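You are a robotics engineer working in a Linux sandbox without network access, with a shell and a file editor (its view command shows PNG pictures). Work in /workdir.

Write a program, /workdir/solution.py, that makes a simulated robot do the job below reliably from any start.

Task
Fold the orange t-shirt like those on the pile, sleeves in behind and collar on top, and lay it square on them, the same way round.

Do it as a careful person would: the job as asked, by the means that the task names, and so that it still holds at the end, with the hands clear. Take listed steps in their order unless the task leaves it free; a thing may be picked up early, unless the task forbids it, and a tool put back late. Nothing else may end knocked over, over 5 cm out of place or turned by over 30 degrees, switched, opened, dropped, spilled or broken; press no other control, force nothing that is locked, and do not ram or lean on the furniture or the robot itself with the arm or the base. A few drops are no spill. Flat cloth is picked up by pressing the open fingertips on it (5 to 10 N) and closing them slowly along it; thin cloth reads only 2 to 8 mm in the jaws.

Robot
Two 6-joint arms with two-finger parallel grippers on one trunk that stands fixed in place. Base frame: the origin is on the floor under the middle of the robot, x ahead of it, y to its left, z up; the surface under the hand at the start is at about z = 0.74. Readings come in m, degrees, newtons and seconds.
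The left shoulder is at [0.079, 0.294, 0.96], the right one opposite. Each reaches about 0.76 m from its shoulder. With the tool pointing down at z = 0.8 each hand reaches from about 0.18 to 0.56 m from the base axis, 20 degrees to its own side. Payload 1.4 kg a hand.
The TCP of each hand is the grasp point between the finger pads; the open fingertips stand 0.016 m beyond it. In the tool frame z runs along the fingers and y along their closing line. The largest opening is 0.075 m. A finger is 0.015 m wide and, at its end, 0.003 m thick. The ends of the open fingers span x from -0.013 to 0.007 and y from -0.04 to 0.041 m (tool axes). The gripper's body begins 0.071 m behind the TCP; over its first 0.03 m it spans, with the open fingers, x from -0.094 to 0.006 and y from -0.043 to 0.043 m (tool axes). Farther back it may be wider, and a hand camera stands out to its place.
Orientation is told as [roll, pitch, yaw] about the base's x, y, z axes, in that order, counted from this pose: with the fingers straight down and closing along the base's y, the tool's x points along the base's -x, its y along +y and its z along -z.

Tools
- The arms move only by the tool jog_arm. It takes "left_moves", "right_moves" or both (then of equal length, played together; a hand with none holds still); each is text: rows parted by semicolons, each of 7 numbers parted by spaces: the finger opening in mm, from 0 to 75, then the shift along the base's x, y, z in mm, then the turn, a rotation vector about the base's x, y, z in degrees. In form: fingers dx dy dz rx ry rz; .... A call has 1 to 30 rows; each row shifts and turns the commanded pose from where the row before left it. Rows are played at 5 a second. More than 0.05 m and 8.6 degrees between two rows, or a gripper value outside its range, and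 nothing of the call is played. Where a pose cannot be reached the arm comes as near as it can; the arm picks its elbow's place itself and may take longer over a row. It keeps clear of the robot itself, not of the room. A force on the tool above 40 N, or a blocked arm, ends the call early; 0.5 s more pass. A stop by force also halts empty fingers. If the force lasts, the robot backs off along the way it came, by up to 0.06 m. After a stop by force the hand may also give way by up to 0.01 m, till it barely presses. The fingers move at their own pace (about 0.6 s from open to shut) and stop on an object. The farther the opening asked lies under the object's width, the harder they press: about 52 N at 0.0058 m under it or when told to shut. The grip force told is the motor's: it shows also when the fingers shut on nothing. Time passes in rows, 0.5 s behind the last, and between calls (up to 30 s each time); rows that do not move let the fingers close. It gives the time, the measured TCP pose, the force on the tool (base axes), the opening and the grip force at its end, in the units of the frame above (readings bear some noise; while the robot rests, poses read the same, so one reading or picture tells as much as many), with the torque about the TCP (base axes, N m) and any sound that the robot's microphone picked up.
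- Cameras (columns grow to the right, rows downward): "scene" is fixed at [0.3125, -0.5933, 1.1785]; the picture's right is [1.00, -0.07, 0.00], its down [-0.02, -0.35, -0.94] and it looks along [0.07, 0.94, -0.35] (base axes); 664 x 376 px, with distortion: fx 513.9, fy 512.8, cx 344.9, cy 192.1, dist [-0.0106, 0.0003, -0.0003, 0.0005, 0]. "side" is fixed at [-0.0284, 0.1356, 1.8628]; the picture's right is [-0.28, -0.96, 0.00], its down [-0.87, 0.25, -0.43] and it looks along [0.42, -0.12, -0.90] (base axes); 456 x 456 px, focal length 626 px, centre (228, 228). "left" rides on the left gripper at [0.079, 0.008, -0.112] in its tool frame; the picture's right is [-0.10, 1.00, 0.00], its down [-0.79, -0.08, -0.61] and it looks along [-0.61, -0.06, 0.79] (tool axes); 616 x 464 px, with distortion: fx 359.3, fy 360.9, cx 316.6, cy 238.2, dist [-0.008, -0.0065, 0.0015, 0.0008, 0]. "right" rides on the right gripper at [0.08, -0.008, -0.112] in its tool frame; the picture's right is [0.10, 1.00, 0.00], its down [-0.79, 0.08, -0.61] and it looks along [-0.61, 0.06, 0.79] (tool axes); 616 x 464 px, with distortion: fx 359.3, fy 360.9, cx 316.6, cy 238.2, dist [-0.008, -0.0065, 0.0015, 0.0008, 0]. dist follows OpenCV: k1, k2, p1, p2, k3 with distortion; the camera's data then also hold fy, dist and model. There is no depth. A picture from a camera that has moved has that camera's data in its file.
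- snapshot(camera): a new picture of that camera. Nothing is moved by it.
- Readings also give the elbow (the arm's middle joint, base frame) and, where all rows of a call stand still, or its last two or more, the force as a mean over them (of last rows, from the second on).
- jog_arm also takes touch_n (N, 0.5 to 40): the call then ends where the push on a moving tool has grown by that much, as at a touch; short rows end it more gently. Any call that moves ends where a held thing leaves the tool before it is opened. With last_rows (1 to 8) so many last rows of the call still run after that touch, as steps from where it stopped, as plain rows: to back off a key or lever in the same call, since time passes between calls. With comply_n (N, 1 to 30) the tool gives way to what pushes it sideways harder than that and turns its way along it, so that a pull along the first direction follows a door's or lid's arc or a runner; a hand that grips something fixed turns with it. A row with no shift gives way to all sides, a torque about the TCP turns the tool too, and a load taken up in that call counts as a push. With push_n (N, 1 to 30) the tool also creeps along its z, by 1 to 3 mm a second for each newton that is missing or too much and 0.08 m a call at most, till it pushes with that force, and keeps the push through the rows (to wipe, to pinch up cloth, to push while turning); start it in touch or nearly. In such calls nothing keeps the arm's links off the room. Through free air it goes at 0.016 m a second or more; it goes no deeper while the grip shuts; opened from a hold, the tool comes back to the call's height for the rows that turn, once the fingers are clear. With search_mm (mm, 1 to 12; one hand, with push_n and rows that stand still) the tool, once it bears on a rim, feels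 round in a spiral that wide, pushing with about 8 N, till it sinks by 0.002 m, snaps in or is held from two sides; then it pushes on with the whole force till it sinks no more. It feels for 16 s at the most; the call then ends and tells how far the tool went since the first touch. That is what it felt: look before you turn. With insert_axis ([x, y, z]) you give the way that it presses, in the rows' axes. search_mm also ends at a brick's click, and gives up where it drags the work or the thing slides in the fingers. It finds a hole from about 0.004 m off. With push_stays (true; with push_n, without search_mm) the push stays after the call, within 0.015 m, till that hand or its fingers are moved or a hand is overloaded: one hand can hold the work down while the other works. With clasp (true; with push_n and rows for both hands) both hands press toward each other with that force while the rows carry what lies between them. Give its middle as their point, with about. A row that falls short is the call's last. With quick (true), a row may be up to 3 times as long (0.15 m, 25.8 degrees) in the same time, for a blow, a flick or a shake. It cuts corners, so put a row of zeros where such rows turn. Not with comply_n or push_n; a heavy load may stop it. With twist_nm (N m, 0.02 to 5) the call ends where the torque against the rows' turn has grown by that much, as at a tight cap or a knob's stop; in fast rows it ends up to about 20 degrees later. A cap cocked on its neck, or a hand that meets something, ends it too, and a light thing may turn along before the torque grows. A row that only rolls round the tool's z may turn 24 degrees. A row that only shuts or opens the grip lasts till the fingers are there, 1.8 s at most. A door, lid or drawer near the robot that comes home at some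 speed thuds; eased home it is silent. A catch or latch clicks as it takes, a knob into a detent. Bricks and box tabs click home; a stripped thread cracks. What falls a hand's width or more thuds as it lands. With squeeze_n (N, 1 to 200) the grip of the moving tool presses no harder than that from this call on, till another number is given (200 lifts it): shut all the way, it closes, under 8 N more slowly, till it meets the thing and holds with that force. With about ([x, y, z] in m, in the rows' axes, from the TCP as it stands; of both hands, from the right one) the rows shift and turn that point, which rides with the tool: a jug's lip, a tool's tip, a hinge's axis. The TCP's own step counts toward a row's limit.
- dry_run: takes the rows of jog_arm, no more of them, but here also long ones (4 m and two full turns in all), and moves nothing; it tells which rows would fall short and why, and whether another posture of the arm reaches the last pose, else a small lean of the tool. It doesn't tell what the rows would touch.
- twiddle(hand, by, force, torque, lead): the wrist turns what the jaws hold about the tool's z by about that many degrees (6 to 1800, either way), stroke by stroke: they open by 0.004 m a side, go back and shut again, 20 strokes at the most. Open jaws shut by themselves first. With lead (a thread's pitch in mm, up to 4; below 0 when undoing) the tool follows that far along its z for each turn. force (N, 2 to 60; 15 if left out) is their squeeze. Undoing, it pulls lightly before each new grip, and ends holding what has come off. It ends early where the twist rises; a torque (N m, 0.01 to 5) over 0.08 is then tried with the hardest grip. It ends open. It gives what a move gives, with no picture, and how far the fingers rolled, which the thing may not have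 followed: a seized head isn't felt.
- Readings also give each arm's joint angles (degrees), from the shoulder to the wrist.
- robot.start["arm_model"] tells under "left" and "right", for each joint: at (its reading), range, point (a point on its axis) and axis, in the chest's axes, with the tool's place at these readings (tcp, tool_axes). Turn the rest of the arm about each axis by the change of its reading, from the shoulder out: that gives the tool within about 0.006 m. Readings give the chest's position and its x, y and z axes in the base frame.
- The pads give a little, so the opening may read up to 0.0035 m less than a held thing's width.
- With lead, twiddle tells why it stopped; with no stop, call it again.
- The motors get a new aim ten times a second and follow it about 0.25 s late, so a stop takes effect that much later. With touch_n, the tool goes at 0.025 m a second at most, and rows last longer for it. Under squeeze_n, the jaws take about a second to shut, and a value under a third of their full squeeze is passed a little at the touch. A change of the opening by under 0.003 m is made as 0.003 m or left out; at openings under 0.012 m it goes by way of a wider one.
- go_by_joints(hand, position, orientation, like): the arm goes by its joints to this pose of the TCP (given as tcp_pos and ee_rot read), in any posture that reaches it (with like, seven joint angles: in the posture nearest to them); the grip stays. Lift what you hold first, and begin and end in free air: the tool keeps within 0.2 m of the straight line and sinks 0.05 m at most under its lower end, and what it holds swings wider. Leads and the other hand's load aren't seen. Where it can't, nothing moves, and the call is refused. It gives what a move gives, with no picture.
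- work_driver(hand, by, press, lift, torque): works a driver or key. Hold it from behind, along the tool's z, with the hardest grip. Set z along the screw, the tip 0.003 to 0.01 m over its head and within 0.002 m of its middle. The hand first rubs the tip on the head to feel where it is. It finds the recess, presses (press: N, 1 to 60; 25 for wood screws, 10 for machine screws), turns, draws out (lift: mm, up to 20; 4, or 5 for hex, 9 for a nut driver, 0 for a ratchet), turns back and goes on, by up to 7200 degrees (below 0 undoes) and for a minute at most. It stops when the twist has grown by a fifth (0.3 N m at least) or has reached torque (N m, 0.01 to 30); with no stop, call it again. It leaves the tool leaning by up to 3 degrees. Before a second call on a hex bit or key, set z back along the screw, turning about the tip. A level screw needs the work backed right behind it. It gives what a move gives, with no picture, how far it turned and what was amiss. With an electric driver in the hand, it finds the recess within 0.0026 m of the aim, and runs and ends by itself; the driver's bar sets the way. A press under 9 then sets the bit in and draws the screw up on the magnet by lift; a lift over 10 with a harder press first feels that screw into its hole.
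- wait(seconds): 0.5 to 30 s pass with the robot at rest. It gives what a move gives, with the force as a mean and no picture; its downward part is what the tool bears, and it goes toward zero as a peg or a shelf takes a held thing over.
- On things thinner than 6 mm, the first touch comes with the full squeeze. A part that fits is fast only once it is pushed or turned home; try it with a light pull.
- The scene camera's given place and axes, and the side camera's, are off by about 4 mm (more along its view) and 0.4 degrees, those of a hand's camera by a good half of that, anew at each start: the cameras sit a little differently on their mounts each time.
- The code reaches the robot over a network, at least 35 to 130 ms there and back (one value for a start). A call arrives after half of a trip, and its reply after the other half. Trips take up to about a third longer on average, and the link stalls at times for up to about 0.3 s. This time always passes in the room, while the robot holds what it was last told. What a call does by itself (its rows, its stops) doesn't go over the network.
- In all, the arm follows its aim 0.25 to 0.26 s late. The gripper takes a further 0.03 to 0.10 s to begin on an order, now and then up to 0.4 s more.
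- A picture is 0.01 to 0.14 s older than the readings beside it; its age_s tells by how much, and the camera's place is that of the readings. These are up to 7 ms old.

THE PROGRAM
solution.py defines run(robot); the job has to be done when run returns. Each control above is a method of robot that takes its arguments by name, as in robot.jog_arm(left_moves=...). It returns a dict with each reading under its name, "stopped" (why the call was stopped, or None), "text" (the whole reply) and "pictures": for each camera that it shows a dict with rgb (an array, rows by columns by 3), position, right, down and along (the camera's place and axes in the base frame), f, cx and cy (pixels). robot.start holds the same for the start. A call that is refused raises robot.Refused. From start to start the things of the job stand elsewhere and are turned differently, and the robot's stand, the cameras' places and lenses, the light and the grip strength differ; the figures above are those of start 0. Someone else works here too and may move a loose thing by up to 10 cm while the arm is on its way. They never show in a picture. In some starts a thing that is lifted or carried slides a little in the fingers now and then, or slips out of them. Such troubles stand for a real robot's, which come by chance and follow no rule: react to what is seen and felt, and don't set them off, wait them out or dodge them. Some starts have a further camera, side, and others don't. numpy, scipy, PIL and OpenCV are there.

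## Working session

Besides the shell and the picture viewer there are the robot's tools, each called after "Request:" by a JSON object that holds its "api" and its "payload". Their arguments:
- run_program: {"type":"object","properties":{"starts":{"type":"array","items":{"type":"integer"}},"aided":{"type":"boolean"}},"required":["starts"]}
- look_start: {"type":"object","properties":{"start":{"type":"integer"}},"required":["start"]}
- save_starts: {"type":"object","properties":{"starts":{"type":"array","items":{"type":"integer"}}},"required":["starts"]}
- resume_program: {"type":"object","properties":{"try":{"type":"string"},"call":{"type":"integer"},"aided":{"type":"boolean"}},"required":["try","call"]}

Start 0 reads:
time_s: 0.0
left_tcp_pos: [0.3468, 0.1902, 0.9516]
left_ee_rot: [-0.1, -0.3, -0.3]
left_contact_force: [-0.1, 0.2, 0.3]
left_ft_torque: [-0.01, -0.03, 0.01]
left_width: 0.0749
left_gripper_force: 0.1
left_joint angles: [18.4, 16.8, 0.0, 91.7, 71.2, 90.0, 18.1]
left_elbow: [0.1511, 0.2697, 1.2128]
right_tcp_pos: [0.3062, -0.1291, 1.0023]
right_ee_rot: [0.7, 0.2, 0.7]
right_contact_force: [-0.4, -0.5, -0.1]
right_ft_torque: [-0.01, 0.02, 0.02]
right_width: 0.0749
right_gripper_force: 0.1
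right_joint angles: [30.2, 14.3, 0.0, 83.3, 82.2, 89.3, 29.6]
right_elbow: [0.1341, -0.2571, 1.216]
chest position: [-0.0001, -0.0, 0.9599]
chest axes: [[1.0, 0.0, 0.0], [0.0, 1.0, 0.0], [0.0, 0.0, 1.0]]
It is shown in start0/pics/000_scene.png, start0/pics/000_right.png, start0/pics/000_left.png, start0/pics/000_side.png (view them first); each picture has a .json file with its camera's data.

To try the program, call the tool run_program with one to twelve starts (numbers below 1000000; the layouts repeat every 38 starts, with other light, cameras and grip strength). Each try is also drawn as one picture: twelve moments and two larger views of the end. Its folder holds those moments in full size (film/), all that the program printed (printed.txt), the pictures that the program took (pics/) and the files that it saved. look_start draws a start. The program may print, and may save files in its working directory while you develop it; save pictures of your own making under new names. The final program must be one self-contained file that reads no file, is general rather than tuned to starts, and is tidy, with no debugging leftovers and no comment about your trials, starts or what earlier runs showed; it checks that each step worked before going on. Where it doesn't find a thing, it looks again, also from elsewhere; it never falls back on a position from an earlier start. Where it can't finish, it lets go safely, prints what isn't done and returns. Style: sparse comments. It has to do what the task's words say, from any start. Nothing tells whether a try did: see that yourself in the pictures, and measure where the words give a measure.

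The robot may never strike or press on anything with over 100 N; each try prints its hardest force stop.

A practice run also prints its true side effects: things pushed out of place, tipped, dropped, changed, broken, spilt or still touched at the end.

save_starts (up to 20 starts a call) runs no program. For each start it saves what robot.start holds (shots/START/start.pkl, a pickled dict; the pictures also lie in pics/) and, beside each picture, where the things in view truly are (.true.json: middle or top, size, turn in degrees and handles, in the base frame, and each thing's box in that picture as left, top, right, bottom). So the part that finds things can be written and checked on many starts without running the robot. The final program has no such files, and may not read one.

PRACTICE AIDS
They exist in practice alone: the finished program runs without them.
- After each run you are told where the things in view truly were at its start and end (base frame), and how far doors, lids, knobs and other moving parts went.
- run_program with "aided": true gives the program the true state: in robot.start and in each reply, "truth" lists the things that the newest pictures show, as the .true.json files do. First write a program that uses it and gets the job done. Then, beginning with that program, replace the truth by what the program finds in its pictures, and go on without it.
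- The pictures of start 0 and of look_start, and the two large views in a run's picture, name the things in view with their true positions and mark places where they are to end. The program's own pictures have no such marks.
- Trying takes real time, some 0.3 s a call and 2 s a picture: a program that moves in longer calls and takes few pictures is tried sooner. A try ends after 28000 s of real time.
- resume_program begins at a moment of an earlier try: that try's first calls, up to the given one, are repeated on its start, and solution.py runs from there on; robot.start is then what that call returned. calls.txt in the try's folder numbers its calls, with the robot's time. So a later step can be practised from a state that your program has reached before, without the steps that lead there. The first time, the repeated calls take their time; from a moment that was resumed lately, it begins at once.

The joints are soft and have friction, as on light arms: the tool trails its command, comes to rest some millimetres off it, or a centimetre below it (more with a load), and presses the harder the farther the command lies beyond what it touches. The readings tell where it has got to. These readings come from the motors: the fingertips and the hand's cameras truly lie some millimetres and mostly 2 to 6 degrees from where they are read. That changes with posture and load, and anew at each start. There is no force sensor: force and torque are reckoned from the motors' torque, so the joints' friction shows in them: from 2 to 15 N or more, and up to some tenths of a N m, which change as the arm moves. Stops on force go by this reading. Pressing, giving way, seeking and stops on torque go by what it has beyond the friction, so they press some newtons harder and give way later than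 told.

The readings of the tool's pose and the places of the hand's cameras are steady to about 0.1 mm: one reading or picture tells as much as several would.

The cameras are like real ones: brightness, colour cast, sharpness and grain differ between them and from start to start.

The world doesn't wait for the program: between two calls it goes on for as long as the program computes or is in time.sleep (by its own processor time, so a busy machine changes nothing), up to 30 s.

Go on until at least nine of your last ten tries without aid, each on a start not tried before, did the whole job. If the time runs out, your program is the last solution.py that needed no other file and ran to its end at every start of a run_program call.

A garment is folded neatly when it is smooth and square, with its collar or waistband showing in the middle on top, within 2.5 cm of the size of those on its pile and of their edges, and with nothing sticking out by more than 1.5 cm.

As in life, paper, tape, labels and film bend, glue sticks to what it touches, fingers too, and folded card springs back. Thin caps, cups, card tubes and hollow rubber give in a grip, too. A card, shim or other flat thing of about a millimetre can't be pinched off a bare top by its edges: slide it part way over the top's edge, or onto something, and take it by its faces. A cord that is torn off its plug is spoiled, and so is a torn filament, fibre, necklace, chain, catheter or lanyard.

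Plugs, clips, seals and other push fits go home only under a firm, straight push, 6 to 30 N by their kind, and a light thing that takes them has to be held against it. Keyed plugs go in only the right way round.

```bash
cd /workdir; ls -laR . | head -50; cat start0/pics/*.json; nproc; free -g; python3 -V
```

```text
.:
total 16
drwxr-xr-x  4 agent agent 4096 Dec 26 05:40 .
drwxr-xr-x 22 root  root  4096 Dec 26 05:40 ..
drwxr-xr-x  2 agent agent 4096 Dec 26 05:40 pics
drwxr-xr-x  3 agent agent 4096 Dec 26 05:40 start0

./pics:
total 8
drwxr-xr-x 2 agent agent 4096 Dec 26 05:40 .
drwxr-xr-x 4 agent agent 4096 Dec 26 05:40 ..

./start0:
total 12
drwxr-xr-x 3 agent agent 4096 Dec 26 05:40 .
drwxr-xr-x 4 agent agent 4096 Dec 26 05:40 ..
drwxr-xr-x 2 agent agent 4096 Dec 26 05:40 pics

./start0/pics:
total 1288
drwxr-xr-x 2 agent agent   4096 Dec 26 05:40 .
drwxr-xr-x 3 agent agent   4096 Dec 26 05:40 ..
-rw-r--r-- 1 agent agent    275 Jan  1  1970 000_left.json
-rw-r--r-- 1 agent agent 387910 Jan  1  1970 000_left.png
-rw-r--r-- 1 agent agent    276 Jan  1  1970 000_right.json
-rw-r--r-- 1 agent agent 292681 Jan  1  1970 000_right.png
-rw-r--r-- 1 agent agent    277 Jan  1  1970 000_scene.json
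-rw-r--r-- 1 agent agent 337840 Jan  1  1970 000_scene.png
-rw-r--r-- 1 agent agent    200 Jan  1  1970 000_side.json
-rw-r--r-- 1 agent agent 267520 Jan  1  1970 000_side.png
{"position": [0.2667, 0.1987, 1.0632], "right": [0.1032, 0.9946, -0.0019], "down": [0.7837, -0.0802, 0.616], "along": [0.6125, -0.065, -0.7877], "f": 359.3, "cx": 316.6, "cy": 238.2, "fy": 360.9, "dist": [-0.008, -0.0065, 0.0015, 0.0008, 0], "model": "radial", "age_s": 0.09}{"position": [0.2274, -0.1391, 1.1143], "right": [-0.1094, 0.9939, 0.012], "down": [0.7885, 0.0794, 0.6099], "along": [0.6053, 0.0762, -0.7923], "f": 359.3, "cx": 316.6, "cy": 238.2, "fy": 360.9, "dist": [-0.008, -0.0065, 0.0015, 0.0008, 0], "model": "radial", "age_s": 0.079}{"position": [0.3125, -0.5933, 1.1785], "right": [0.9975, -0.0713, 0.0], "down": [-0.0247, -0.3456, -0.938], "along": [0.0669, 0.9356, -0.3465], "f": 513.9, "cx": 344.9, "cy": 192.1, "fy": 512.8, "dist": [-0.0106, 0.0003, -0.0003, 0.0005, 0], "model": "radial", "age_s": 0.083}{"position": [-0.0284, 0.1356, 1.8628], "right": [-0.2789, -0.9603, 0.0], "down": [-0.8656, 0.2514, -0.4331], "along": [0.4159, -0.1208, -0.9014], "f": 626.4, "cx": 228.0, "cy": 228.0, "age_s": 0.068}2
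               total        used        free      shared  buff/cache   available
Mem:               3           0           3           0           0           3
Swap:              0           0           0
Python 3.13.15
```

View /workdir/start0/pics/000_scene.png

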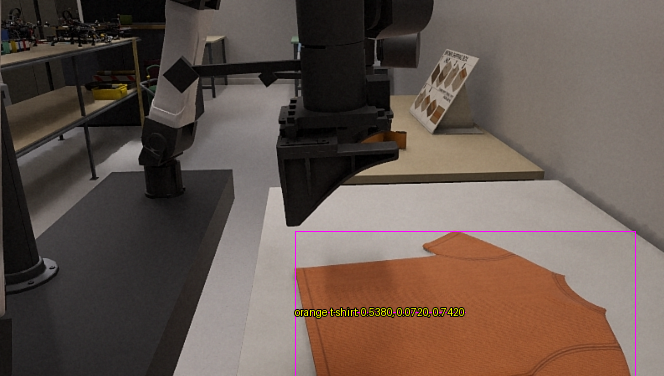

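View /workdir/start0/pics/000_side.png

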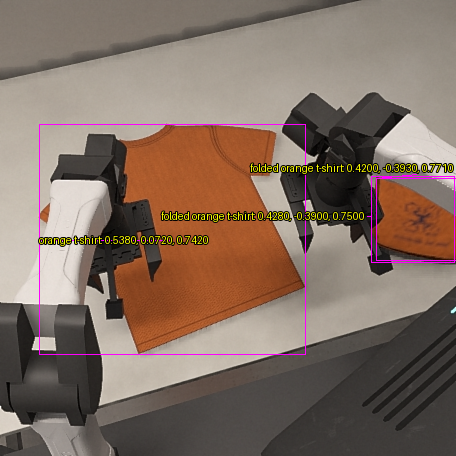

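View /workdir/start0/pics/000_left.png

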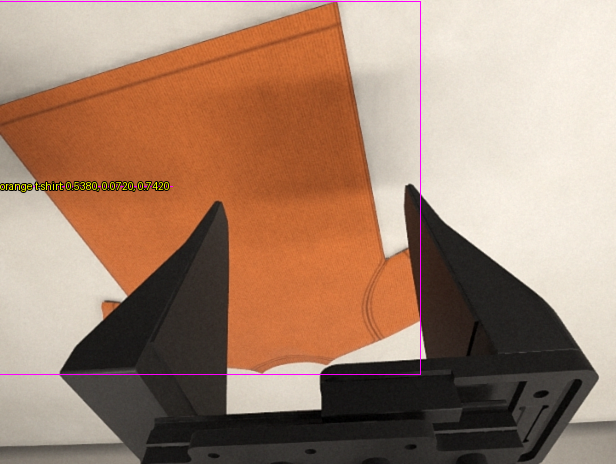

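View /workdir/start0/pics/000_right.png

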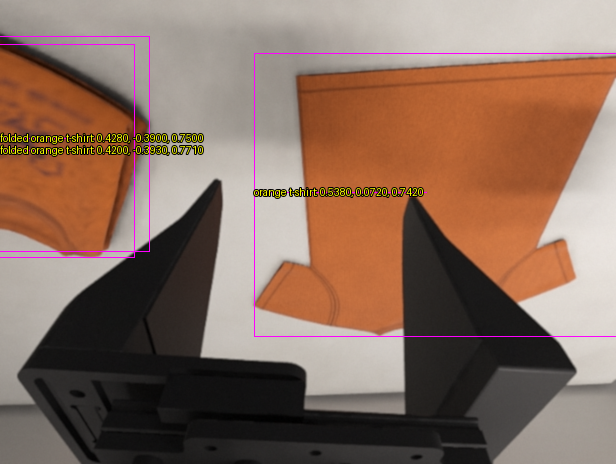

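Request:
{"api": "save_starts", "payload": {"starts": [0,1,2,3,4,5,6,7,8,9,10,11,12,13,14,15,16,17,18,19]}}

```text
shots/0: start.pkl, pics/000_scene.true.json, pics/000_right.true.json, pics/000_left.true.json, pics/000_side.true.json
shots/1: start.pkl, pics/000_scene.true.json, pics/000_right.true.json, pics/000_left.true.json, pics/000_side.true.json
shots/2: start.pkl, pics/000_scene.true.json, pics/000_right.true.json, pics/000_left.true.json, pics/000_side.true.json
shots/3: start.pkl, pics/000_scene.true.json, pics/000_right.true.json, pics/000_left.true.json, pics/000_side.true.json
shots/4: start.pkl, pics/000_scene.true.json, pics/000_right.true.json, pics/000_left.true.json, pics/000_side.true.json
shots/5: start.pkl, pics/000_scene.true.json, pics/000_right.true.json, pics/000_left.true.json, pics/000_side.true.json
shots/6: start.pkl, pics/000_scene.true.json, pics/000_right.true.json, pics/000_left.true.json, pics/000_side.true.json
shots/7: start.pkl, pics/000_scene.true.json, pics/000_right.true.json, pics/000_left.true.json, pics/000_side.true.json
shots/8: start.pkl, pics/000_scene.true.json, pics/000_right.true.json, pics/000_left.true.json, pics/000_side.true.json
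shots/9: start.pkl, pics/000_scene.true.json, pics/000_right.true.json, pics/000_left.true.json, pics/000_side.true.json
shots/10: start.pkl, pics/000_scene.true.json, pics/000_right.true.json, pics/000_left.true.json, pics/000_side.true.json
shots/11: start.pkl, pics/000_scene.true.json, pics/000_right.true.json, pics/000_left.true.json, pics/000_side.true.json
shots/12: start.pkl, pics/000_scene.true.json, pics/000_right.true.json, pics/000_left.true.json, pics/000_side.true.json
shots/13: start.pkl, pics/000_scene.true.json, pics/000_right.true.json, pics/000_left.true.json, pics/000_side.true.json
shots/14: start.pkl, pics/000_scene.true.json, pics/000_right.true.json, pics/000_left.true.json, pics/000_side.true.json
shots/15: start.pkl, pics/000_scene.true.json, pics/000_right.true.json, pics/000_left.true.json, pics/000_side.true.json
shots/16: start.pkl, pics/000_scene.true.json, pics/000_right.true.json, pics/000_left.true.json, pics/000_side.true.json
shots/17: start.pkl, pics/000_scene.true.json, pics/000_right.true.json, pics/000_left.true.json, pics/000_side.true.json
shots/18: start.pkl, pics/000_scene.true.json, pics/000_right.true.json, pics/000_left.true.json, pics/000_side.true.json
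shots/19: start.pkl, pics/000_scene.true.json, pics/000_right.true.json, pics/000_left.true.json, pics/000_side.true.json
```

Request:
{"api": "look_start", "payload": {"start": 1}}

```text
time_s: 0.0
left_tcp_pos: [0.3197, 0.2333, 0.9508]
left_ee_rot: [0.1, -0.3, -0.3]
left_contact_force: [-0.6, 0.2, 0.2]
left_ft_torque: [-0.03, -0.01, -0.01]
left_width: 0.075
left_gripper_force: 0.1
left_joint angles: [12.5, 8.6, 0.0, 101.9, 69.2, 90.1, 12.2]
left_elbow: [0.118, 0.2871, 1.2211]
right_tcp_pos: [0.2666, -0.0558, 0.9949]
right_ee_rot: [0.3, -0.3, 0.6]
right_contact_force: [0.3, -0.5, -0.7]
right_ft_torque: [0.04, -0.05, 0.02]
right_width: 0.075
right_gripper_force: 0.0
right_joint angles: [44.3, 17.0, 0.0, 81.6, 81.0, 90.0, 43.7]
right_elbow: [0.13, -0.2321, 1.212]
chest position: [0.0001, 0.0, 0.9599]
chest axes: [[1.0, 0.0004, 0.0], [-0.0004, 1.0, 0.0], [0.0, 0.0, 1.0]]
pictures: runs/002_start1/pics/000_scene.png, runs/002_start1/pics/000_right.png, runs/002_start1/pics/000_left.png, runs/002_start1/pics/000_side.png
```

Request:
{"api": "save_starts", "payload": {"starts": [20,21,22,23,24,25,26,27,28,29,30,31,32,33,34,35,36,37]}}

```text
shots/20: start.pkl, pics/000_scene.true.json, pics/000_right.true.json, pics/000_left.true.json, pics/000_side.true.json
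shots/21: start.pkl, pics/000_scene.true.json, pics/000_right.true.json, pics/000_left.true.json, pics/000_side.true.json
shots/22: start.pkl, pics/000_scene.true.json, pics/000_right.true.json, pics/000_left.true.json, pics/000_side.true.json
shots/23: start.pkl, pics/000_scene.true.json, pics/000_right.true.json, pics/000_left.true.json, pics/000_side.true.json
shots/24: start.pkl, pics/000_scene.true.json, pics/000_right.true.json, pics/000_left.true.json, pics/000_side.true.json
shots/25: start.pkl, pics/000_scene.true.json, pics/000_right.true.json, pics/000_left.true.json, pics/000_side.true.json
shots/26: start.pkl, pics/000_scene.true.json, pics/000_right.true.json, pics/000_left.true.json, pics/000_side.true.json
shots/27: start.pkl, pics/000_scene.true.json, pics/000_right.true.json, pics/000_left.true.json, pics/000_side.true.json
shots/28: start.pkl, pics/000_scene.true.json, pics/000_right.true.json, pics/000_left.true.json, pics/000_side.true.json
shots/29: start.pkl, pics/000_scene.true.json, pics/000_right.true.json, pics/000_left.true.json, pics/000_side.true.json
shots/30: start.pkl, pics/000_scene.true.json, pics/000_right.true.json, pics/000_left.true.json, pics/000_side.true.json
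shots/31: start.pkl, pics/000_scene.true.json, pics/000_right.true.json, pics/000_left.true.json, pics/000_side.true.json
shots/32: start.pkl, pics/000_scene.true.json, pics/000_right.true.json, pics/000_left.true.json, pics/000_side.true.json
shots/33: start.pkl, pics/000_scene.true.json, pics/000_right.true.json, pics/000_left.true.json, pics/000_side.true.json
shots/34: start.pkl, pics/000_scene.true.json, pics/000_right.true.json, pics/000_left.true.json, pics/000_side.true.json
shots/35: start.pkl, pics/000_scene.true.json, pics/000_right.true.json, pics/000_left.true.json, pics/000_side.true.json
shots/36: start.pkl, pics/000_scene.true.json, pics/000_right.true.json, pics/000_left.true.json, pics/000_side.true.json
shots/37: start.pkl, pics/000_scene.true.json, pics/000_right.true.json, pics/000_left.true.json, pics/000_side.true.json
```

```bash
cd /workdir; cat shots/0/pics/*.true.json; python3 -c "
import pickle
d=pickle.load(open('shots/0/start.pkl','rb'))
for k,v in d.items():
    if k=='pictures':
        for c,p in v.items(): print(c,{a:(b if a!='rgb' else b.shape) for a,b in p.items()})
    else: print(k,v)
"; pip list 2>/dev/null; which gcc g++ cc
```

```text
{"time_s": 0.0, "things": [{"name": "orange t-shirt", "centre": [0.538, 0.072, 0.742], "corners": [[0.289, 0.211, 0.742], [0.327, -0.12, 0.742], [0.68, -0.166, 0.743], [0.624, 0.335, 0.743]], "top_z": 0.748, "own_corners": [[0.327, -0.12, 0.742], [0.289, 0.211, 0.742], [0.624, 0.335, 0.743], [0.68, -0.166, 0.743]], "lies_open": 1.0, "neck": [0.74, 0.094, 0.742], "box": [-6, 1, 420, 374]}, {"name": "folded orange t-shirt", "centre": [0.42, -0.393, 0.771], "size": [0.189, 0.229, 0.021], "yaw": -118.0, "tilt": 0, "foot_top_z": [0.761, 0.782]}, {"name": "folded orange t-shirt", "centre": [0.428, -0.39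, 0.75], "size": [0.189, 0.229, 0.021], "yaw": -120.0, "tilt": 0, "foot_top_z": [0.738, 0.762]}]}{"time_s": 0.0, "things": [{"name": "orange t-shirt", "centre": [0.538, 0.072, 0.742], "corners": [[0.289, 0.211, 0.742], [0.327, -0.12, 0.742], [0.68, -0.166, 0.743], [0.624, 0.335, 0.743]], "top_z": 0.748, "own_corners": [[0.327, -0.12, 0.742], [0.289, 0.211, 0.742], [0.624, 0.335, 0.743], [0.68, -0.166, 0.743]], "lies_open": 1.0, "neck": [0.74, 0.094, 0.742], "box": [254, 53, 628, 336]}, {"name": "folded orange t-shirt", "centre": [0.42, -0.393, 0.771], "size": [0.189, 0.229, 0.021], "yaw": -118.0, "tilt": 0, "foot_top_z": [0.761, 0.782], "box": [-7, 44, 134, 257]}, {"name": "folded orange t-shirt", "centre": [0.428, -0.39, 0.75], "size": [0.189, 0.229, 0.021], "yaw": -120.0, "tilt": 0, "foot_top_z": [0.738, 0.762], "box": [-7, 36, 149, 251]}]}{"time_s": 0.0, "things": [{"name": "orange t-shirt", "centre": [0.538, 0.072, 0.742], "corners": [[0.289, 0.211, 0.742], [0.327, -0.12, 0.742], [0.68, -0.166, 0.743], [0.624, 0.335, 0.743]], "top_z": 0.748, "own_corners": [[0.327, -0.12, 0.742], [0.289, 0.211, 0.742], [0.624, 0.335, 0.743], [0.68, -0.166, 0.743]], "lies_open": 1.0, "neck": [0.74, 0.094, 0.742], "box": [295, 231, 635, 390]}, {"name": "folded orange t-shirt", "centre": [0.42, -0.393, 0.771], "size": [0.189, 0.229, 0.021], "yaw": -118.0, "tilt": 0, "foot_top_z": [0.761, 0.782]}, {"name": "folded orange t-shirt", "centre": [0.428, -0.39, 0.75], "size": [0.189, 0.229, 0.021], "yaw": -120.0, "tilt": 0, "foot_top_z": [0.738, 0.762]}]}{"time_s": 0.0, "things": [{"name": "orange t-shirt", "centre": [0.538, 0.072, 0.742], "corners": [[0.289, 0.211, 0.742], [0.327, -0.12, 0.742], [0.68, -0.166, 0.743], [0.624, 0.335, 0.743]], "top_z": 0.748, "own_corners": [[0.327, -0.12, 0.742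], [0.289, 0.211, 0.742], [0.624, 0.335, 0.743], [0.68, -0.166, 0.743]], "lies_open": 1.0, "neck": [0.74, 0.094, 0.742], "box": [39, 124, 305, 354]}, {"name": "folded orange t-shirt", "centre": [0.42, -0.393, 0.771], "size": [0.189, 0.229, 0.021], "yaw": -118.0, "tilt": 0, "foot_top_z": [0.761, 0.782], "box": [376, 178, 456, 260]}, {"name": "folded orange t-shirt", "centre": [0.428, -0.39, 0.75], "size": [0.189, 0.229, 0.021], "yaw": -120.0, "tilt": 0, "foot_top_z": [0.738, 0.762], "box": [371, 176, 454, 262]}]}stopped None
text time_s: 0.0
left_tcp_pos: [0.3468, 0.1902, 0.9516]
left_ee_rot: [-0.1, -0.3, -0.3]
left_contact_force: [-0.1, 0.2, 0.3]
left_ft_torque: [-0.01, -0.03, 0.01]
left_width: 0.0749
left_gripper_force: 0.1
left_joint angles: [18.4, 16.8, 0.0, 91.7, 71.2, 90.0, 18.1]
left_elbow: [0.1511, 0.2697, 1.2128]
right_tcp_pos: [0.3062, -0.1291, 1.0023]
right_ee_rot: [0.7, 0.2, 0.7]
right_contact_force: [-0.4, -0.5, -0.1]
right_ft_torque: [-0.01, 0.02, 0.02]
right_width: 0.0749
right_gripper_force: 0.1
right_joint angles: [30.2, 14.3, 0.0, 83.3, 82.2, 89.3, 29.6]
right_elbow: [0.1341, -0.2571, 1.216]
chest position: [-0.0001, -0.0, 0.9599]
chest axes: [[1.0, 0.0, 0.0], [0.0, 1.0, 0.0], [0.0, 0.0, 1.0]]
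time_s 0.0
left_tcp_pos [0.3468, 0.1902, 0.9516]
left_ee_rot [-0.1, -0.3, -0.3]
left_contact_force [-0.1, 0.2, 0.3]
left_ft_torque [-0.01, -0.03, 0.01]
left_width 0.0749
left_gripper_force 0.1
left_joint angles [18.4, 16.8, 0.0, 91.7, 71.2, 90.0, 18.1]
left_elbow [0.1511, 0.2697, 1.2128]
right_tcp_pos [0.3062, -0.1291, 1.0023]
right_ee_rot [0.7, 0.2, 0.7]
right_contact_force [-0.4, -0.5, -0.1]
right_ft_torque [-0.01, 0.02, 0.02]
right_width 0.0749
right_gripper_force 0.1
right_joint angles [30.2, 14.3, 0.0, 83.3, 82.2, 89.3, 29.6]
right_elbow [0.1341, -0.2571, 1.216]
chest position [-0.0001, -0.0, 0.9599]
chest axes [[1.0, 0.0, 0.0], [0.0, 1.0, 0.0], [0.0, 0.0, 1.0]]
scene {'position': array([ 0.3125, -0.5933,  1.1785]), 'right': array([ 0.9975, -0.0713,  0.    ]), 'down': array([-0.0247, -0.3456, -0.938 ]), 'along': array([ 0.0669,  0.9356, -0.3465]), 'f': 513.9, 'cx': 344.9, 'cy': 192.1, 'fy': 512.8, 'dist': array([-0.0106,  0.0003, -0.0003,  0.0005,  0.    ]), 'model': 'radial', 'age_s': 0.083, 'rgb': (376, 664, 3)}
right {'position': array([ 0.2274, -0.1391,  1.1143]), 'right': array([-0.1094,  0.9939,  0.012 ]), 'down': array([0.7885, 0.0794, 0.6099]), 'along': array([ 0.6053,  0.0762, -0.7923]), 'f': 359.3, 'cx': 316.6, 'cy': 238.2, 'fy': 360.9, 'dist': array([-0.008 , -0.0065,  0.0015,  0.0008,  0.    ]), 'model': 'radial', 'age_s': 0.079, 'rgb': (464, 616, 3)}
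left {'position': array([0.2667, 0.1987, 1.0632]), 'right': array([ 0.1032,  0.9946, -0.0019]), 'down': array([ 0.7837, -0.0802,  0.616 ]), 'along': array([ 0.6125, -0.065 , -0.7877]), 'f': 359.3, 'cx': 316.6, 'cy': 238.2, 'fy': 360.9, 'dist': array([-0.008 , -0.0065,  0.0015,  0.0008,  0.    ]), 'model': 'radial', 'age_s': 0.09, 'rgb': (464, 616, 3)}
side {'position': array([-0.0284,  0.1356,  1.8628]), 'right': array([-0.2789, -0.9603,  0.    ]), 'down': array([-0.8656,  0.2514, -0.4331]), 'along': array([ 0.4159, -0.1208, -0.9014]), 'f': 626.4, 'cx': 228.0, 'cy': 228.0, 'age_s': 0.068, 'rgb': (456, 456, 3)}
arm_model {'left': {'at': [18.44, 16.75, 0.0, 91.69, 71.25, 89.96, 18.1], 'range': [[-148.0, 173.0], [-88.0, 118.0], [0.0, 0.0], [2.0, 175.0], [-88.0, 88.0], [2.0, 178.0], [-118.0, 118.0]], 'point': [[0.06, 0.3, -0.0409], [0.079, 0.2936, 0.0], [0.079, 0.2936, 0.0], [0.1512, 0.2696, 0.2528], [0.3897, 0.1901, 0.2322], [0.4275, 0.1775, 0.1584], [0.3902, 0.1899, 0.1229]], 'axis': [[0.0, 0.0, -1.0], [0.3163, 0.9487, 0.0], [0.0, 0.0, 0.0], [0.3163, 0.9487, 0.0], [0.3163, 0.9487, 0.0], [0.9486, -0.3163, 0.0054], [-0.0049, 0.0024, 1.0]], 'slides': [False, False, False, False, False, False, False], 'tcp': [0.3469, 0.1898, -0.0083], 'tool_axes': [[-1.0, 0.006, -0.0049], [0.006, 1.0, -0.0024], [0.0049, -0.0024, -1.0]]}, 'right': {'at': [30.23, 14.34, 0.0, 83.33, 82.17, 89.29, 29.55], 'range': [[-148.0, 173.0], [-88.0, 118.0], [0.0, 0.0], [2.0, 175.0], [-88.0, 88.0], [2.0, 178.0], [-118.0, 118.0]], 'point': [[0.06, -0.3, -0.0409], [0.0773, -0.2899, 0.0], [0.0773, -0.2899, 0.0], [0.1337, -0.257, 0.2558], [0.3505, -0.1307, 0.2826], [0.3848, -0.1108, 0.2087], [0.3505, -0.1302, 0.1733]], 'axis': [[0.0, 0.0, 1.0], [-0.5034, 0.8641, 0.0], [0.0, 0.0, 0.0], [-0.5034, 0.8641, 0.0], [-0.5034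, 0.8641, 0.0], [-0.864, -0.5034, -0.003], [-0.0036, 0.0121, -0.9999]], 'slides': [False, False, False, False, False, False, False], 'tcp': [0.3061, -0.1292, 0.0424], 'tool_axes': [[-0.9999, -0.0118, 0.0035], [-0.0118, 0.9999, 0.0122], [-0.0036, 0.0121, -0.9999]]}}which: no gcc in (/usr/local/sbin:/usr/local/bin:/usr/sbin:/usr/bin:/sbin:/bin)
which: no g++ in (/usr/local/sbin:/usr/local/bin:/usr/sbin:/usr/bin:/sbin:/bin)
which: no cc in (/usr/local/sbin:/usr/local/bin:/usr/sbin:/usr/bin:/sbin:/bin)
```

```bash
cd /workdir; cat > summ.py <<'E'
import pickle, json, glob, numpy as np, cv2
for s in range(38):
    d=pickle.load(open(f'shots/{s}/start.pkl','rb'))
    th={}
    for f in glob.glob(f'shots/{s}/pics/*.true.json'):
        for t in json.load(open(f))['things']:
            th[(t['name'],tuple(t['centre']))]=t
    out=f"{s:2d} {'S' if 'side' in d['pictures'] else '-'} "
    for k,t in th.items():
        if 'own_corners' in t:
            c=np.array(t['own_corners']); n=np.array(t['neck']); hm=(c[0]+c[1])/2
            v=n-hm
            out+=f"{t['name']} hem {hm[:2].round(3)} z {t['centre'][2]} ang {np.degrees(np.arctan2(v[1],v[0])):.0f} L {np.linalg.norm(v):.3f} W {np.linalg.norm(c[0]-c[1]):.3f} span {np.linalg.norm(c[2]-c[3]):.3f}|"
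    p=[t for t in th.values() if 'size' in t]
    p.sort(key=lambda t:-t['centre'][2])
    out+=f" n={len(p)} "
    if p: out+=f"{p[0]['name']} {p[0]['centre']} {p[0]['size']} {[t['yaw'] for t in p]}"
    print(out)
    others=set(t['name'] for t in th.values() if 't-shirt' not in t['name'])
    if others: print(others)
E
python3 summ.py
cat > mont.py <<'E'
import pickle, numpy as np, cv2, sys
def row(s):
    d=pickle.load(open(f'shots/{s}/start.pkl','rb'))
    ims=[]
    for c in ['scene','side','left','right']:
        if c in d['pictures']:
            im=d['pictures'][c]['rgb'][...,::-1]
        else: im=np.zeros((456,456,3),np.uint8)
        h=190; im=cv2.resize(im,(int(im.shape[1]*h/im.shape[0]),h),interpolation=cv2.INTER_AREA); ims.append(im)
    r=np.hstack(ims); r=cv2.resize(r,(1000,190)); cv2.putText(r,str(s),(5,20),0,0.7,(0,255,0),2); return r
a=int(sys.argv[1]);
cv2.imwrite(sys.argv[2],np.hstack([np.vstack([row(s) for s in range(a,a+7)]),np.vstack([row(s) for s in range(a+7,a+14)])]))
E
mkdir -p tmp; python3 mont.py 0 tmp/m0.png
```

```text
 0 S orange t-shirt hem [0.308 0.046] z 0.742 ang 6 L 0.435 W 0.333 span 0.504| n=2 folded orange t-shirt [0.42, -0.393, 0.771] [0.189, 0.229, 0.021] [-118.0, -120.0]
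 1 S orange t-shirt hem [0.286 0.073] z 0.742 ang 10 L 0.435 W 0.333 span 0.506| n=2 folded orange t-shirt [0.421, -0.3, 0.771] [0.189, 0.229, 0.021] [-105.0, -108.0]
 2 S orange t-shirt hem [ 0.292 -0.03 ] z 0.742 ang 2 L 0.434 W 0.333 span 0.505| n=2 folded orange t-shirt [0.468, -0.493, 0.771] [0.189, 0.229, 0.021] [-95.0, -98.0]
 3 S orange t-shirt hem [ 0.2   -0.019] z 0.742 ang -4 L 0.434 W 0.333 span 0.505| n=2 folded orange t-shirt [0.403, -0.506, 0.771] [0.189, 0.229, 0.021] [-88.0, -91.0]
 4 S orange t-shirt hem [ 0.307 -0.012] z 0.742 ang 3 L 0.434 W 0.333 span 0.505| n=2 folded orange t-shirt [0.452, -0.438, 0.771] [0.189, 0.229, 0.021] [-91.0, -93.0]
 5 S orange t-shirt hem [ 0.251 -0.009] z 0.742 ang -6 L 0.434 W 0.333 span 0.505| n=2 folded orange t-shirt [0.47, -0.453, 0.771] [0.189, 0.229, 0.021] [-89.0, -92.0]
 6 S orange t-shirt hem [ 0.324 -0.163] z 0.742 ang 16 L 0.434 W 0.334 span 0.505| n=2 folded orange t-shirt [0.511, -0.57, 0.771] [0.189, 0.229, 0.021] [-114.0, -116.0]
 7 S orange t-shirt hem [ 0.3   -0.154] z 0.742 ang 16 L 0.435 W 0.333 span 0.505| n=2 folded orange t-shirt [0.501, -0.569, 0.771] [0.189, 0.229, 0.021] [-75.0, -77.0]
 8 S orange t-shirt hem [ 0.27  -0.055] z 0.742 ang 21 L 0.434 W 0.333 span 0.505| n=2 folded orange t-shirt [0.48, -0.455, 0.771] [0.189, 0.229, 0.021] [-118.0, -121.0]
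 9 S orange t-shirt hem [0.284 0.019] z 0.742 ang -10 L 0.435 W 0.334 span 0.505| n=2 folded orange t-shirt [0.421, -0.48, 0.771] [0.189, 0.229, 0.021] [-71.0, -74.0]
10 S orange t-shirt hem [ 0.275 -0.02 ] z 0.742 ang -10 L 0.435 W 0.333 span 0.506| n=0 
11 S orange t-shirt hem [0.308 0.047] z 0.742 ang 16 L 0.434 W 0.333 span 0.504| n=0 
12 S orange t-shirt hem [ 0.252 -0.031] z 0.742 ang 2 L 0.435 W 0.332 span 0.504| n=2 folded orange t-shirt [0.491, -0.496, 0.771] [0.189, 0.229, 0.021] [-88.0, -90.0]
13 S orange t-shirt hem [0.242 0.103] z 0.742 ang 2 L 0.435 W 0.333 span 0.504| n=2 folded orange t-shirt [0.47, -0.344, 0.771] [0.189, 0.229, 0.021] [-79.0, -82.0]
14 S orange t-shirt hem [ 0.224 -0.116] z 0.742 ang 0 L 0.435 W 0.333 span 0.504| n=2 folded orange t-shirt [0.435, -0.554, 0.771] [0.189, 0.229, 0.021] [-66.0, -69.0]
15 S orange t-shirt hem [0.206 0.04 ] z 0.742 ang 6 L 0.434 W 0.334 span 0.505| n=2 folded orange t-shirt [0.377, -0.415, 0.771] [0.189, 0.229, 0.021] [-111.0, -114.0]
16 S orange t-shirt hem [0.238 0.134] z 0.742 ang -11 L 0.435 W 0.333 span 0.505| n=2 folded orange t-shirt [0.415, -0.417, 0.771] [0.189, 0.229, 0.021] [-88.0, -90.0]
17 S orange t-shirt hem [0.194 0.005] z 0.742 ang -1 L 0.434 W 0.333 span 0.504| n=2 folded orange t-shirt [0.493, -0.475, 0.771] [0.189, 0.229, 0.021] [-63.0, -66.0]
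18 S orange t-shirt hem [ 0.302 -0.069] z 0.742 ang 0 L 0.435 W 0.333 span 0.505| n=2 folded orange t-shirt [0.45, -0.458, 0.771] [0.189, 0.229, 0.021] [-93.0, -95.0]
19 S orange t-shirt hem [0.251 0.064] z 0.742 ang 13 L 0.435 W 0.333 span 0.505| n=2 folded orange t-shirt [0.398, -0.341, 0.771] [0.189, 0.229, 0.021] [-87.0, -89.0]
20 S orange t-shirt hem [ 0.229 -0.078] z 0.742 ang -10 L 0.435 W 0.333 span 0.505| n=2 folded orange t-shirt [0.416, -0.551, 0.771] [0.189, 0.229, 0.021] [-102.0, -105.0]
21 S orange t-shirt hem [ 0.244 -0.076] z 0.742 ang 3 L 0.434 W 0.333 span 0.505| n=2 folded orange t-shirt [0.333, -0.47, 0.771] [0.189, 0.229, 0.021] [-98.0, -100.0]
22 S orange t-shirt hem [0.28  0.005] z 0.742 ang -5 L 0.434 W 0.333 span 0.505| n=2 folded orange t-shirt [0.506, -0.468, 0.771] [0.189, 0.229, 0.021] [-90.0, -92.0]
23 S orange t-shirt hem [ 0.297 -0.048] z 0.742 ang 3 L 0.435 W 0.333 span 0.504| n=2 folded orange t-shirt [0.408, -0.416, 0.771] [0.189, 0.229, 0.021] [-103.0, -106.0]
24 S orange t-shirt hem [ 0.301 -0.098] z 0.742 ang 7 L 0.434 W 0.332 span 0.505| n=2 folded orange t-shirt [0.447, -0.489, 0.771] [0.189, 0.229, 0.021] [-109.0, -111.0]
25 S orange t-shirt hem [ 0.248 -0.048] z 0.742 ang 5 L 0.434 W 0.333 span 0.505| n=2 folded orange t-shirt [0.356, -0.413, 0.771] [0.189, 0.229, 0.021] [-91.0, -94.0]
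26 S orange t-shirt hem [ 0.273 -0.072] z 0.742 ang 3 L 0.435 W 0.332 span 0.505| n=2 folded orange t-shirt [0.381, -0.429, 0.771] [0.189, 0.229, 0.021] [-83.0, -85.0]
27 S orange t-shirt hem [ 0.208 -0.066] z 0.742 ang 12 L 0.434 W 0.332 span 0.505| n=2 folded orange t-shirt [0.297, -0.485, 0.771] [0.189, 0.229, 0.021] [-86.0, -89.0]
28 S orange t-shirt hem [ 0.266 -0.052] z 0.742 ang 7 L 0.434 W 0.333 span 0.505| n=2 folded orange t-shirt [0.425, -0.506, 0.771] [0.189, 0.229, 0.021] [-88.0, -91.0]
29 S orange t-shirt hem [ 0.264 -0.054] z 0.742 ang 2 L 0.434 W 0.333 span 0.505| n=2 folded orange t-shirt [0.469, -0.443, 0.771] [0.189, 0.229, 0.021] [-75.0, -78.0]
30 S orange t-shirt hem [ 0.261 -0.016] z 0.742 ang 9 L 0.434 W 0.333 span 0.505| n=2 folded orange t-shirt [0.462, -0.417, 0.771] [0.189, 0.229, 0.021] [-66.0, -69.0]
31 S orange t-shirt hem [0.273 0.049] z 0.742 ang 7 L 0.434 W 0.333 span 0.505| n=2 folded orange t-shirt [0.438, -0.382, 0.771] [0.189, 0.229, 0.021] [-75.0, -78.0]
32 S orange t-shirt hem [ 0.218 -0.083] z 0.742 ang -7 L 0.434 W 0.333 span 0.505| n=2 folded orange t-shirt [0.429, -0.522, 0.771] [0.189, 0.229, 0.021] [-64.0, -66.0]
33 S orange t-shirt hem [ 0.256 -0.065] z 0.742 ang -11 L 0.435 W 0.332 span 0.505| n=2 folded orange t-shirt [0.428, -0.599, 0.771] [0.189, 0.229, 0.021] [-75.0, -77.0]
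34 S orange t-shirt hem [ 0.292 -0.049] z 0.742 ang 6 L 0.435 W 0.333 span 0.504| n=0 
35 S orange t-shirt hem [0.21  0.006] z 0.742 ang 4 L 0.434 W 0.334 span 0.505| n=2 folded orange t-shirt [0.351, -0.38, 0.771] [0.189, 0.229, 0.021] [-62.0, -64.0]
36 S orange t-shirt hem [0.2   0.035] z 0.742 ang -5 L 0.434 W 0.333 span 0.505| n=2 folded orange t-shirt [0.384, -0.465, 0.771] [0.189, 0.229, 0.021] [-92.0, -94.0]
37 S orange t-shirt hem [0.321 0.092] z 0.742 ang 8 L 0.435 W 0.332 span 0.504| n=2 folded orange t-shirt [0.452, -0.298, 0.771] [0.189, 0.229, 0.021] [-99.0, -101.0]
```

View /workdir/tmp/m0.png

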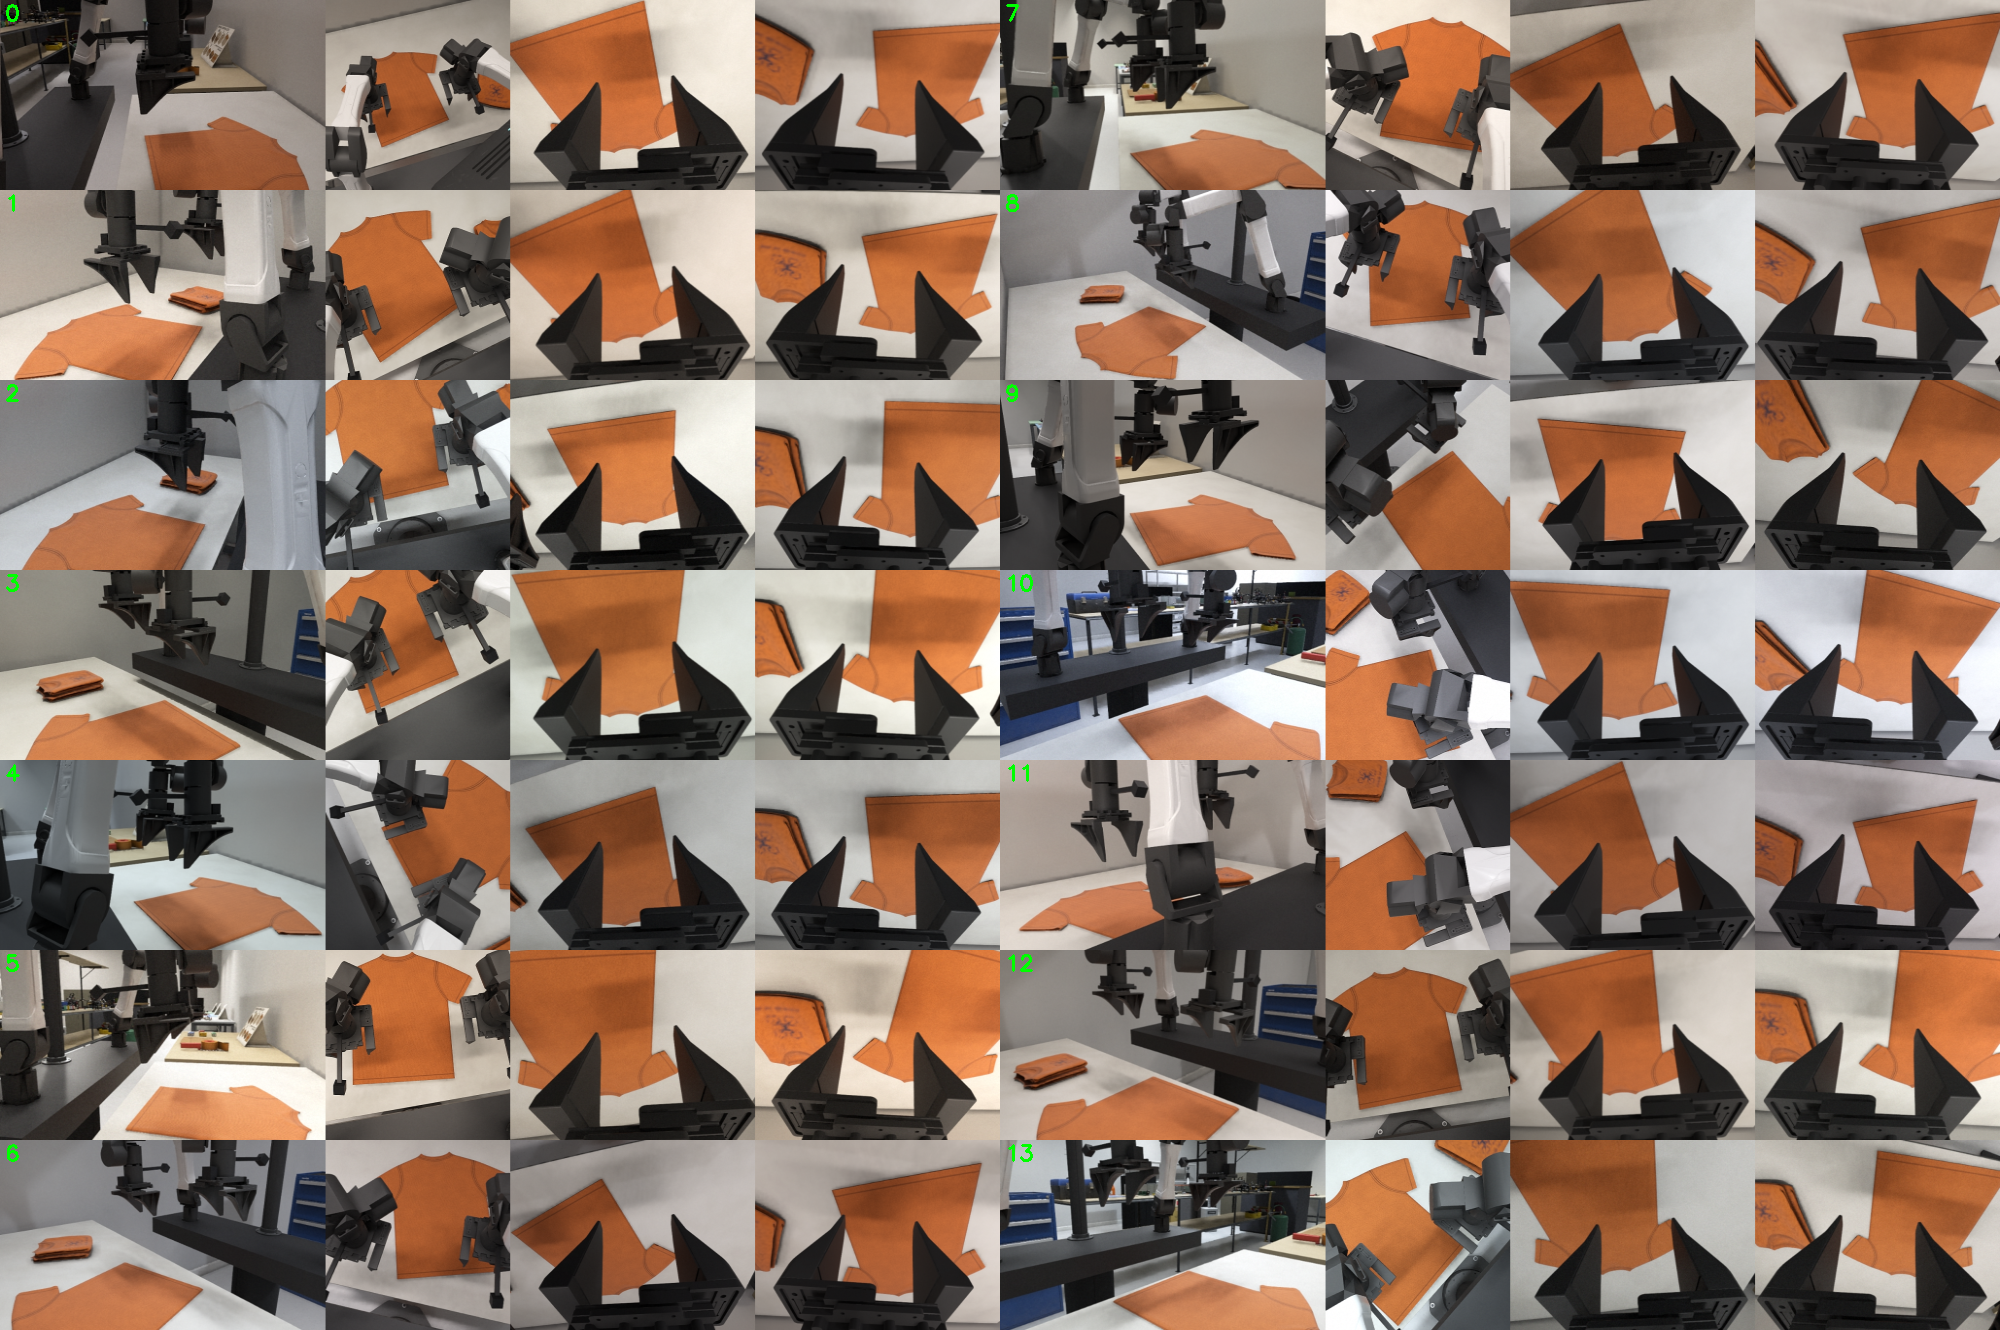

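```bash
cd /workdir; cat > kin.py <<'E'
import numpy as np, pickle
from scipy.spatial.transform import Rotation as Rot
from scipy.optimize import least_squares
R0=np.diag([-1.,1,-1])
class Kin:
    def __init__(s,m,chest):
        idx=[0,1,3,4,5,6]
        s.at=np.radians(np.array(m['at'])[idx]); s.rng=np.radians(np.array(m['range'])[idx])
        s.pt=np.array(m['point'])[idx]+chest; s.ax=np.array(m['axis'])[idx]; s.ax/=np.linalg.norm(s.ax,axis=1)[:,None]
        s.tcp=np.array(m['tcp'])+chest; s.R=np.array(m['tool_axes']).T
    def fk(s,q,full=False):
        R=np.eye(3); t=np.zeros(3); P=[];A=[]
        for i in range(6):
            P.append(R@s.pt[i]+t);A.append(R@s.ax[i])
            r=Rot.from_rotvec(s.ax[i]*(q[i]-s.at[i])).as_matrix()
            t=R@(s.pt[i]-r@s.pt[i])+t; R=R@r
        if full: return R@s.tcp+t,R@s.R,np.array(P),np.array(A)
        return R@s.tcp+t,R@s.R
    def ik(s,p,R,q0=None):
        q=(s.at if q0 is None else q0).copy()
        for _ in range(60):
            pp,RR,P,A=s.fk(q,True)
            e=np.r_[p-pp,0.2*Rot.from_matrix(R@RR.T).as_rotvec()]
            if np.linalg.norm(e)<2e-4: break
            J=np.vstack([np.cross(A,pp-P).T,0.2*A.T])
            dq=J.T@np.linalg.solve(J@J.T+1e-4*np.eye(6),e)
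            dq*=min(1,0.4/np.abs(dq).max())
            q=np.clip(q+dq,s.rng[:,0],s.rng[:,1])
        return q,np.linalg.norm(e)
if __name__=='__main__':
    d=pickle.load(open('shots/0/start.pkl','rb'))
    k=Kin(d['arm_model']['right'],np.array(d['chest position']))
    print(k.fk(k.at))
    for z in (0.755,0.85,0.95,1.05):
      for tilt in (-20,0,15,30,45,60,75,90):
        ok=[]
        for r in np.arange(0.05,0.85,0.01):
            R=Rot.from_euler('y',-tilt,degrees=True).as_matrix()@R0
            q,e=k.ik(np.array([0.06+r,-0.3,z]),R)
            if e<1e-3: ok.append(r)
        print(z,tilt,np.round([min(ok),max(ok)],2) if ok else None)
E
python3 kin.py
```

```text
(array([ 0.306 , -0.1292,  1.0023]), array([[-0.9999, -0.0118, -0.0036],
       [-0.0118,  0.9999,  0.0121],
       [ 0.0035,  0.0122, -0.9999]]))
0.755 -20 [0.05 0.4 ]
0.755 0 [0.06 0.49]
0.755 15 [0.12 0.55]
0.755 30 [0.19 0.61]
0.755 45 [0.25 0.67]
0.755 60 [0.32 0.72]
0.755 75 [0.46 0.74]
0.755 90 [0.58 0.75]
0.85 -20 [0.05 0.37]
0.85 0 [0.05 0.47]
0.85 15 [0.05 0.53]
0.85 30 [0.07 0.6 ]
0.85 45 [0.14 0.66]
0.85 60 [0.28 0.72]
0.85 75 [0.34 0.75]
0.85 90 [0.53 0.77]
0.95 -20 [0.05 0.26]
0.95 0 [0.05 0.41]
0.95 15 [0.05 0.5 ]
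0.95 30 [0.05 0.57]
0.95 45 [0.07 0.64]
0.95 60 [0.16 0.7 ]
0.95 75 [0.22 0.74]
0.95 90 [0.34 0.77]
1.05 -20 None
1.05 0 None
1.05 15 [0.12 0.41]
1.05 30 [0.08 0.5 ]
1.05 45 [0.05 0.58]
1.05 60 [0.05 0.66]
1.05 75 [0.15 0.72]
1.05 90 [0.22 0.76]
```

Request:
{"api": "save_starts", "payload": {"starts": [38,39,40,41,1000,1001,1002,1003,50000,50001,50002,50003,900000,900001,900002,900003]}}

```text
shots/38: start.pkl, pics/000_scene.true.json, pics/000_right.true.json, pics/000_left.true.json, pics/000_side.true.json
shots/39: start.pkl, pics/000_scene.true.json, pics/000_right.true.json, pics/000_left.true.json, pics/000_side.true.json
shots/40: start.pkl, pics/000_scene.true.json, pics/000_right.true.json, pics/000_left.true.json, pics/000_side.true.json
shots/41: start.pkl, pics/000_scene.true.json, pics/000_right.true.json, pics/000_left.true.json, pics/000_side.true.json
shots/1000: start.pkl, pics/000_scene.true.json, pics/000_right.true.json, pics/000_left.true.json, pics/000_side.true.json
shots/1001: start.pkl, pics/000_scene.true.json, pics/000_right.true.json, pics/000_left.true.json, pics/000_side.true.json
shots/1002: start.pkl, pics/000_scene.true.json, pics/000_right.true.json, pics/000_left.true.json, pics/000_side.true.json
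shots/1003: start.pkl, pics/000_scene.true.json, pics/000_right.true.json, pics/000_left.true.json, pics/000_side.true.json
shots/50000: start.pkl, pics/000_scene.true.json, pics/000_right.true.json, pics/000_left.true.json, pics/000_side.true.json
shots/50001: start.pkl, pics/000_scene.true.json, pics/000_right.true.json, pics/000_left.true.json, pics/000_side.true.json
shots/50002: start.pkl, pics/000_scene.true.json, pics/000_right.true.json, pics/000_left.true.json, pics/000_side.true.json
shots/50003: start.pkl, pics/000_scene.true.json, pics/000_right.true.json, pics/000_left.true.json, pics/000_side.true.json
shots/900000: start.pkl, pics/000_scene.true.json, pics/000_right.true.json, pics/000_left.true.json, pics/000_side.true.json
shots/900001: start.pkl, pics/000_scene.true.json, pics/000_right.true.json, pics/000_left.true.json, pics/000_side.true.json
shots/900002: start.pkl, pics/000_scene.true.json, pics/000_right.true.json, pics/000_left.true.json, pics/000_side.true.json
shots/900003: start.pkl, pics/000_scene.true.json, pics/000_right.true.json, pics/000_left.true.json, pics/000_side.true.json
```

```bash
cd /workdir; python3 mont.py 14 tmp/m1.png; python3 - <<'E'
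import pickle,numpy as np,cv2
ims=[]
for s,c in [(5,'right'),(8,'right'),(12,'scene'),(3,'scene')]:
    d=pickle.load(open(f'shots/{s}/start.pkl','rb'))
    im=d['pictures'][c]['rgb'][...,::-1]
    if c=='right': im=im[20:300,0:280]
    else: im=im[130:330,0:260]
    ims.append(cv2.resize(im,None,fx=700/im.shape[1],fy=700/im.shape[1],interpolation=cv2.INTER_CUBIC))
cv2.imwrite('tmp/p.png',np.vstack([np.hstack(ims[:2]),np.hstack(ims[2:])]))
E
```

```text
(no output)
```

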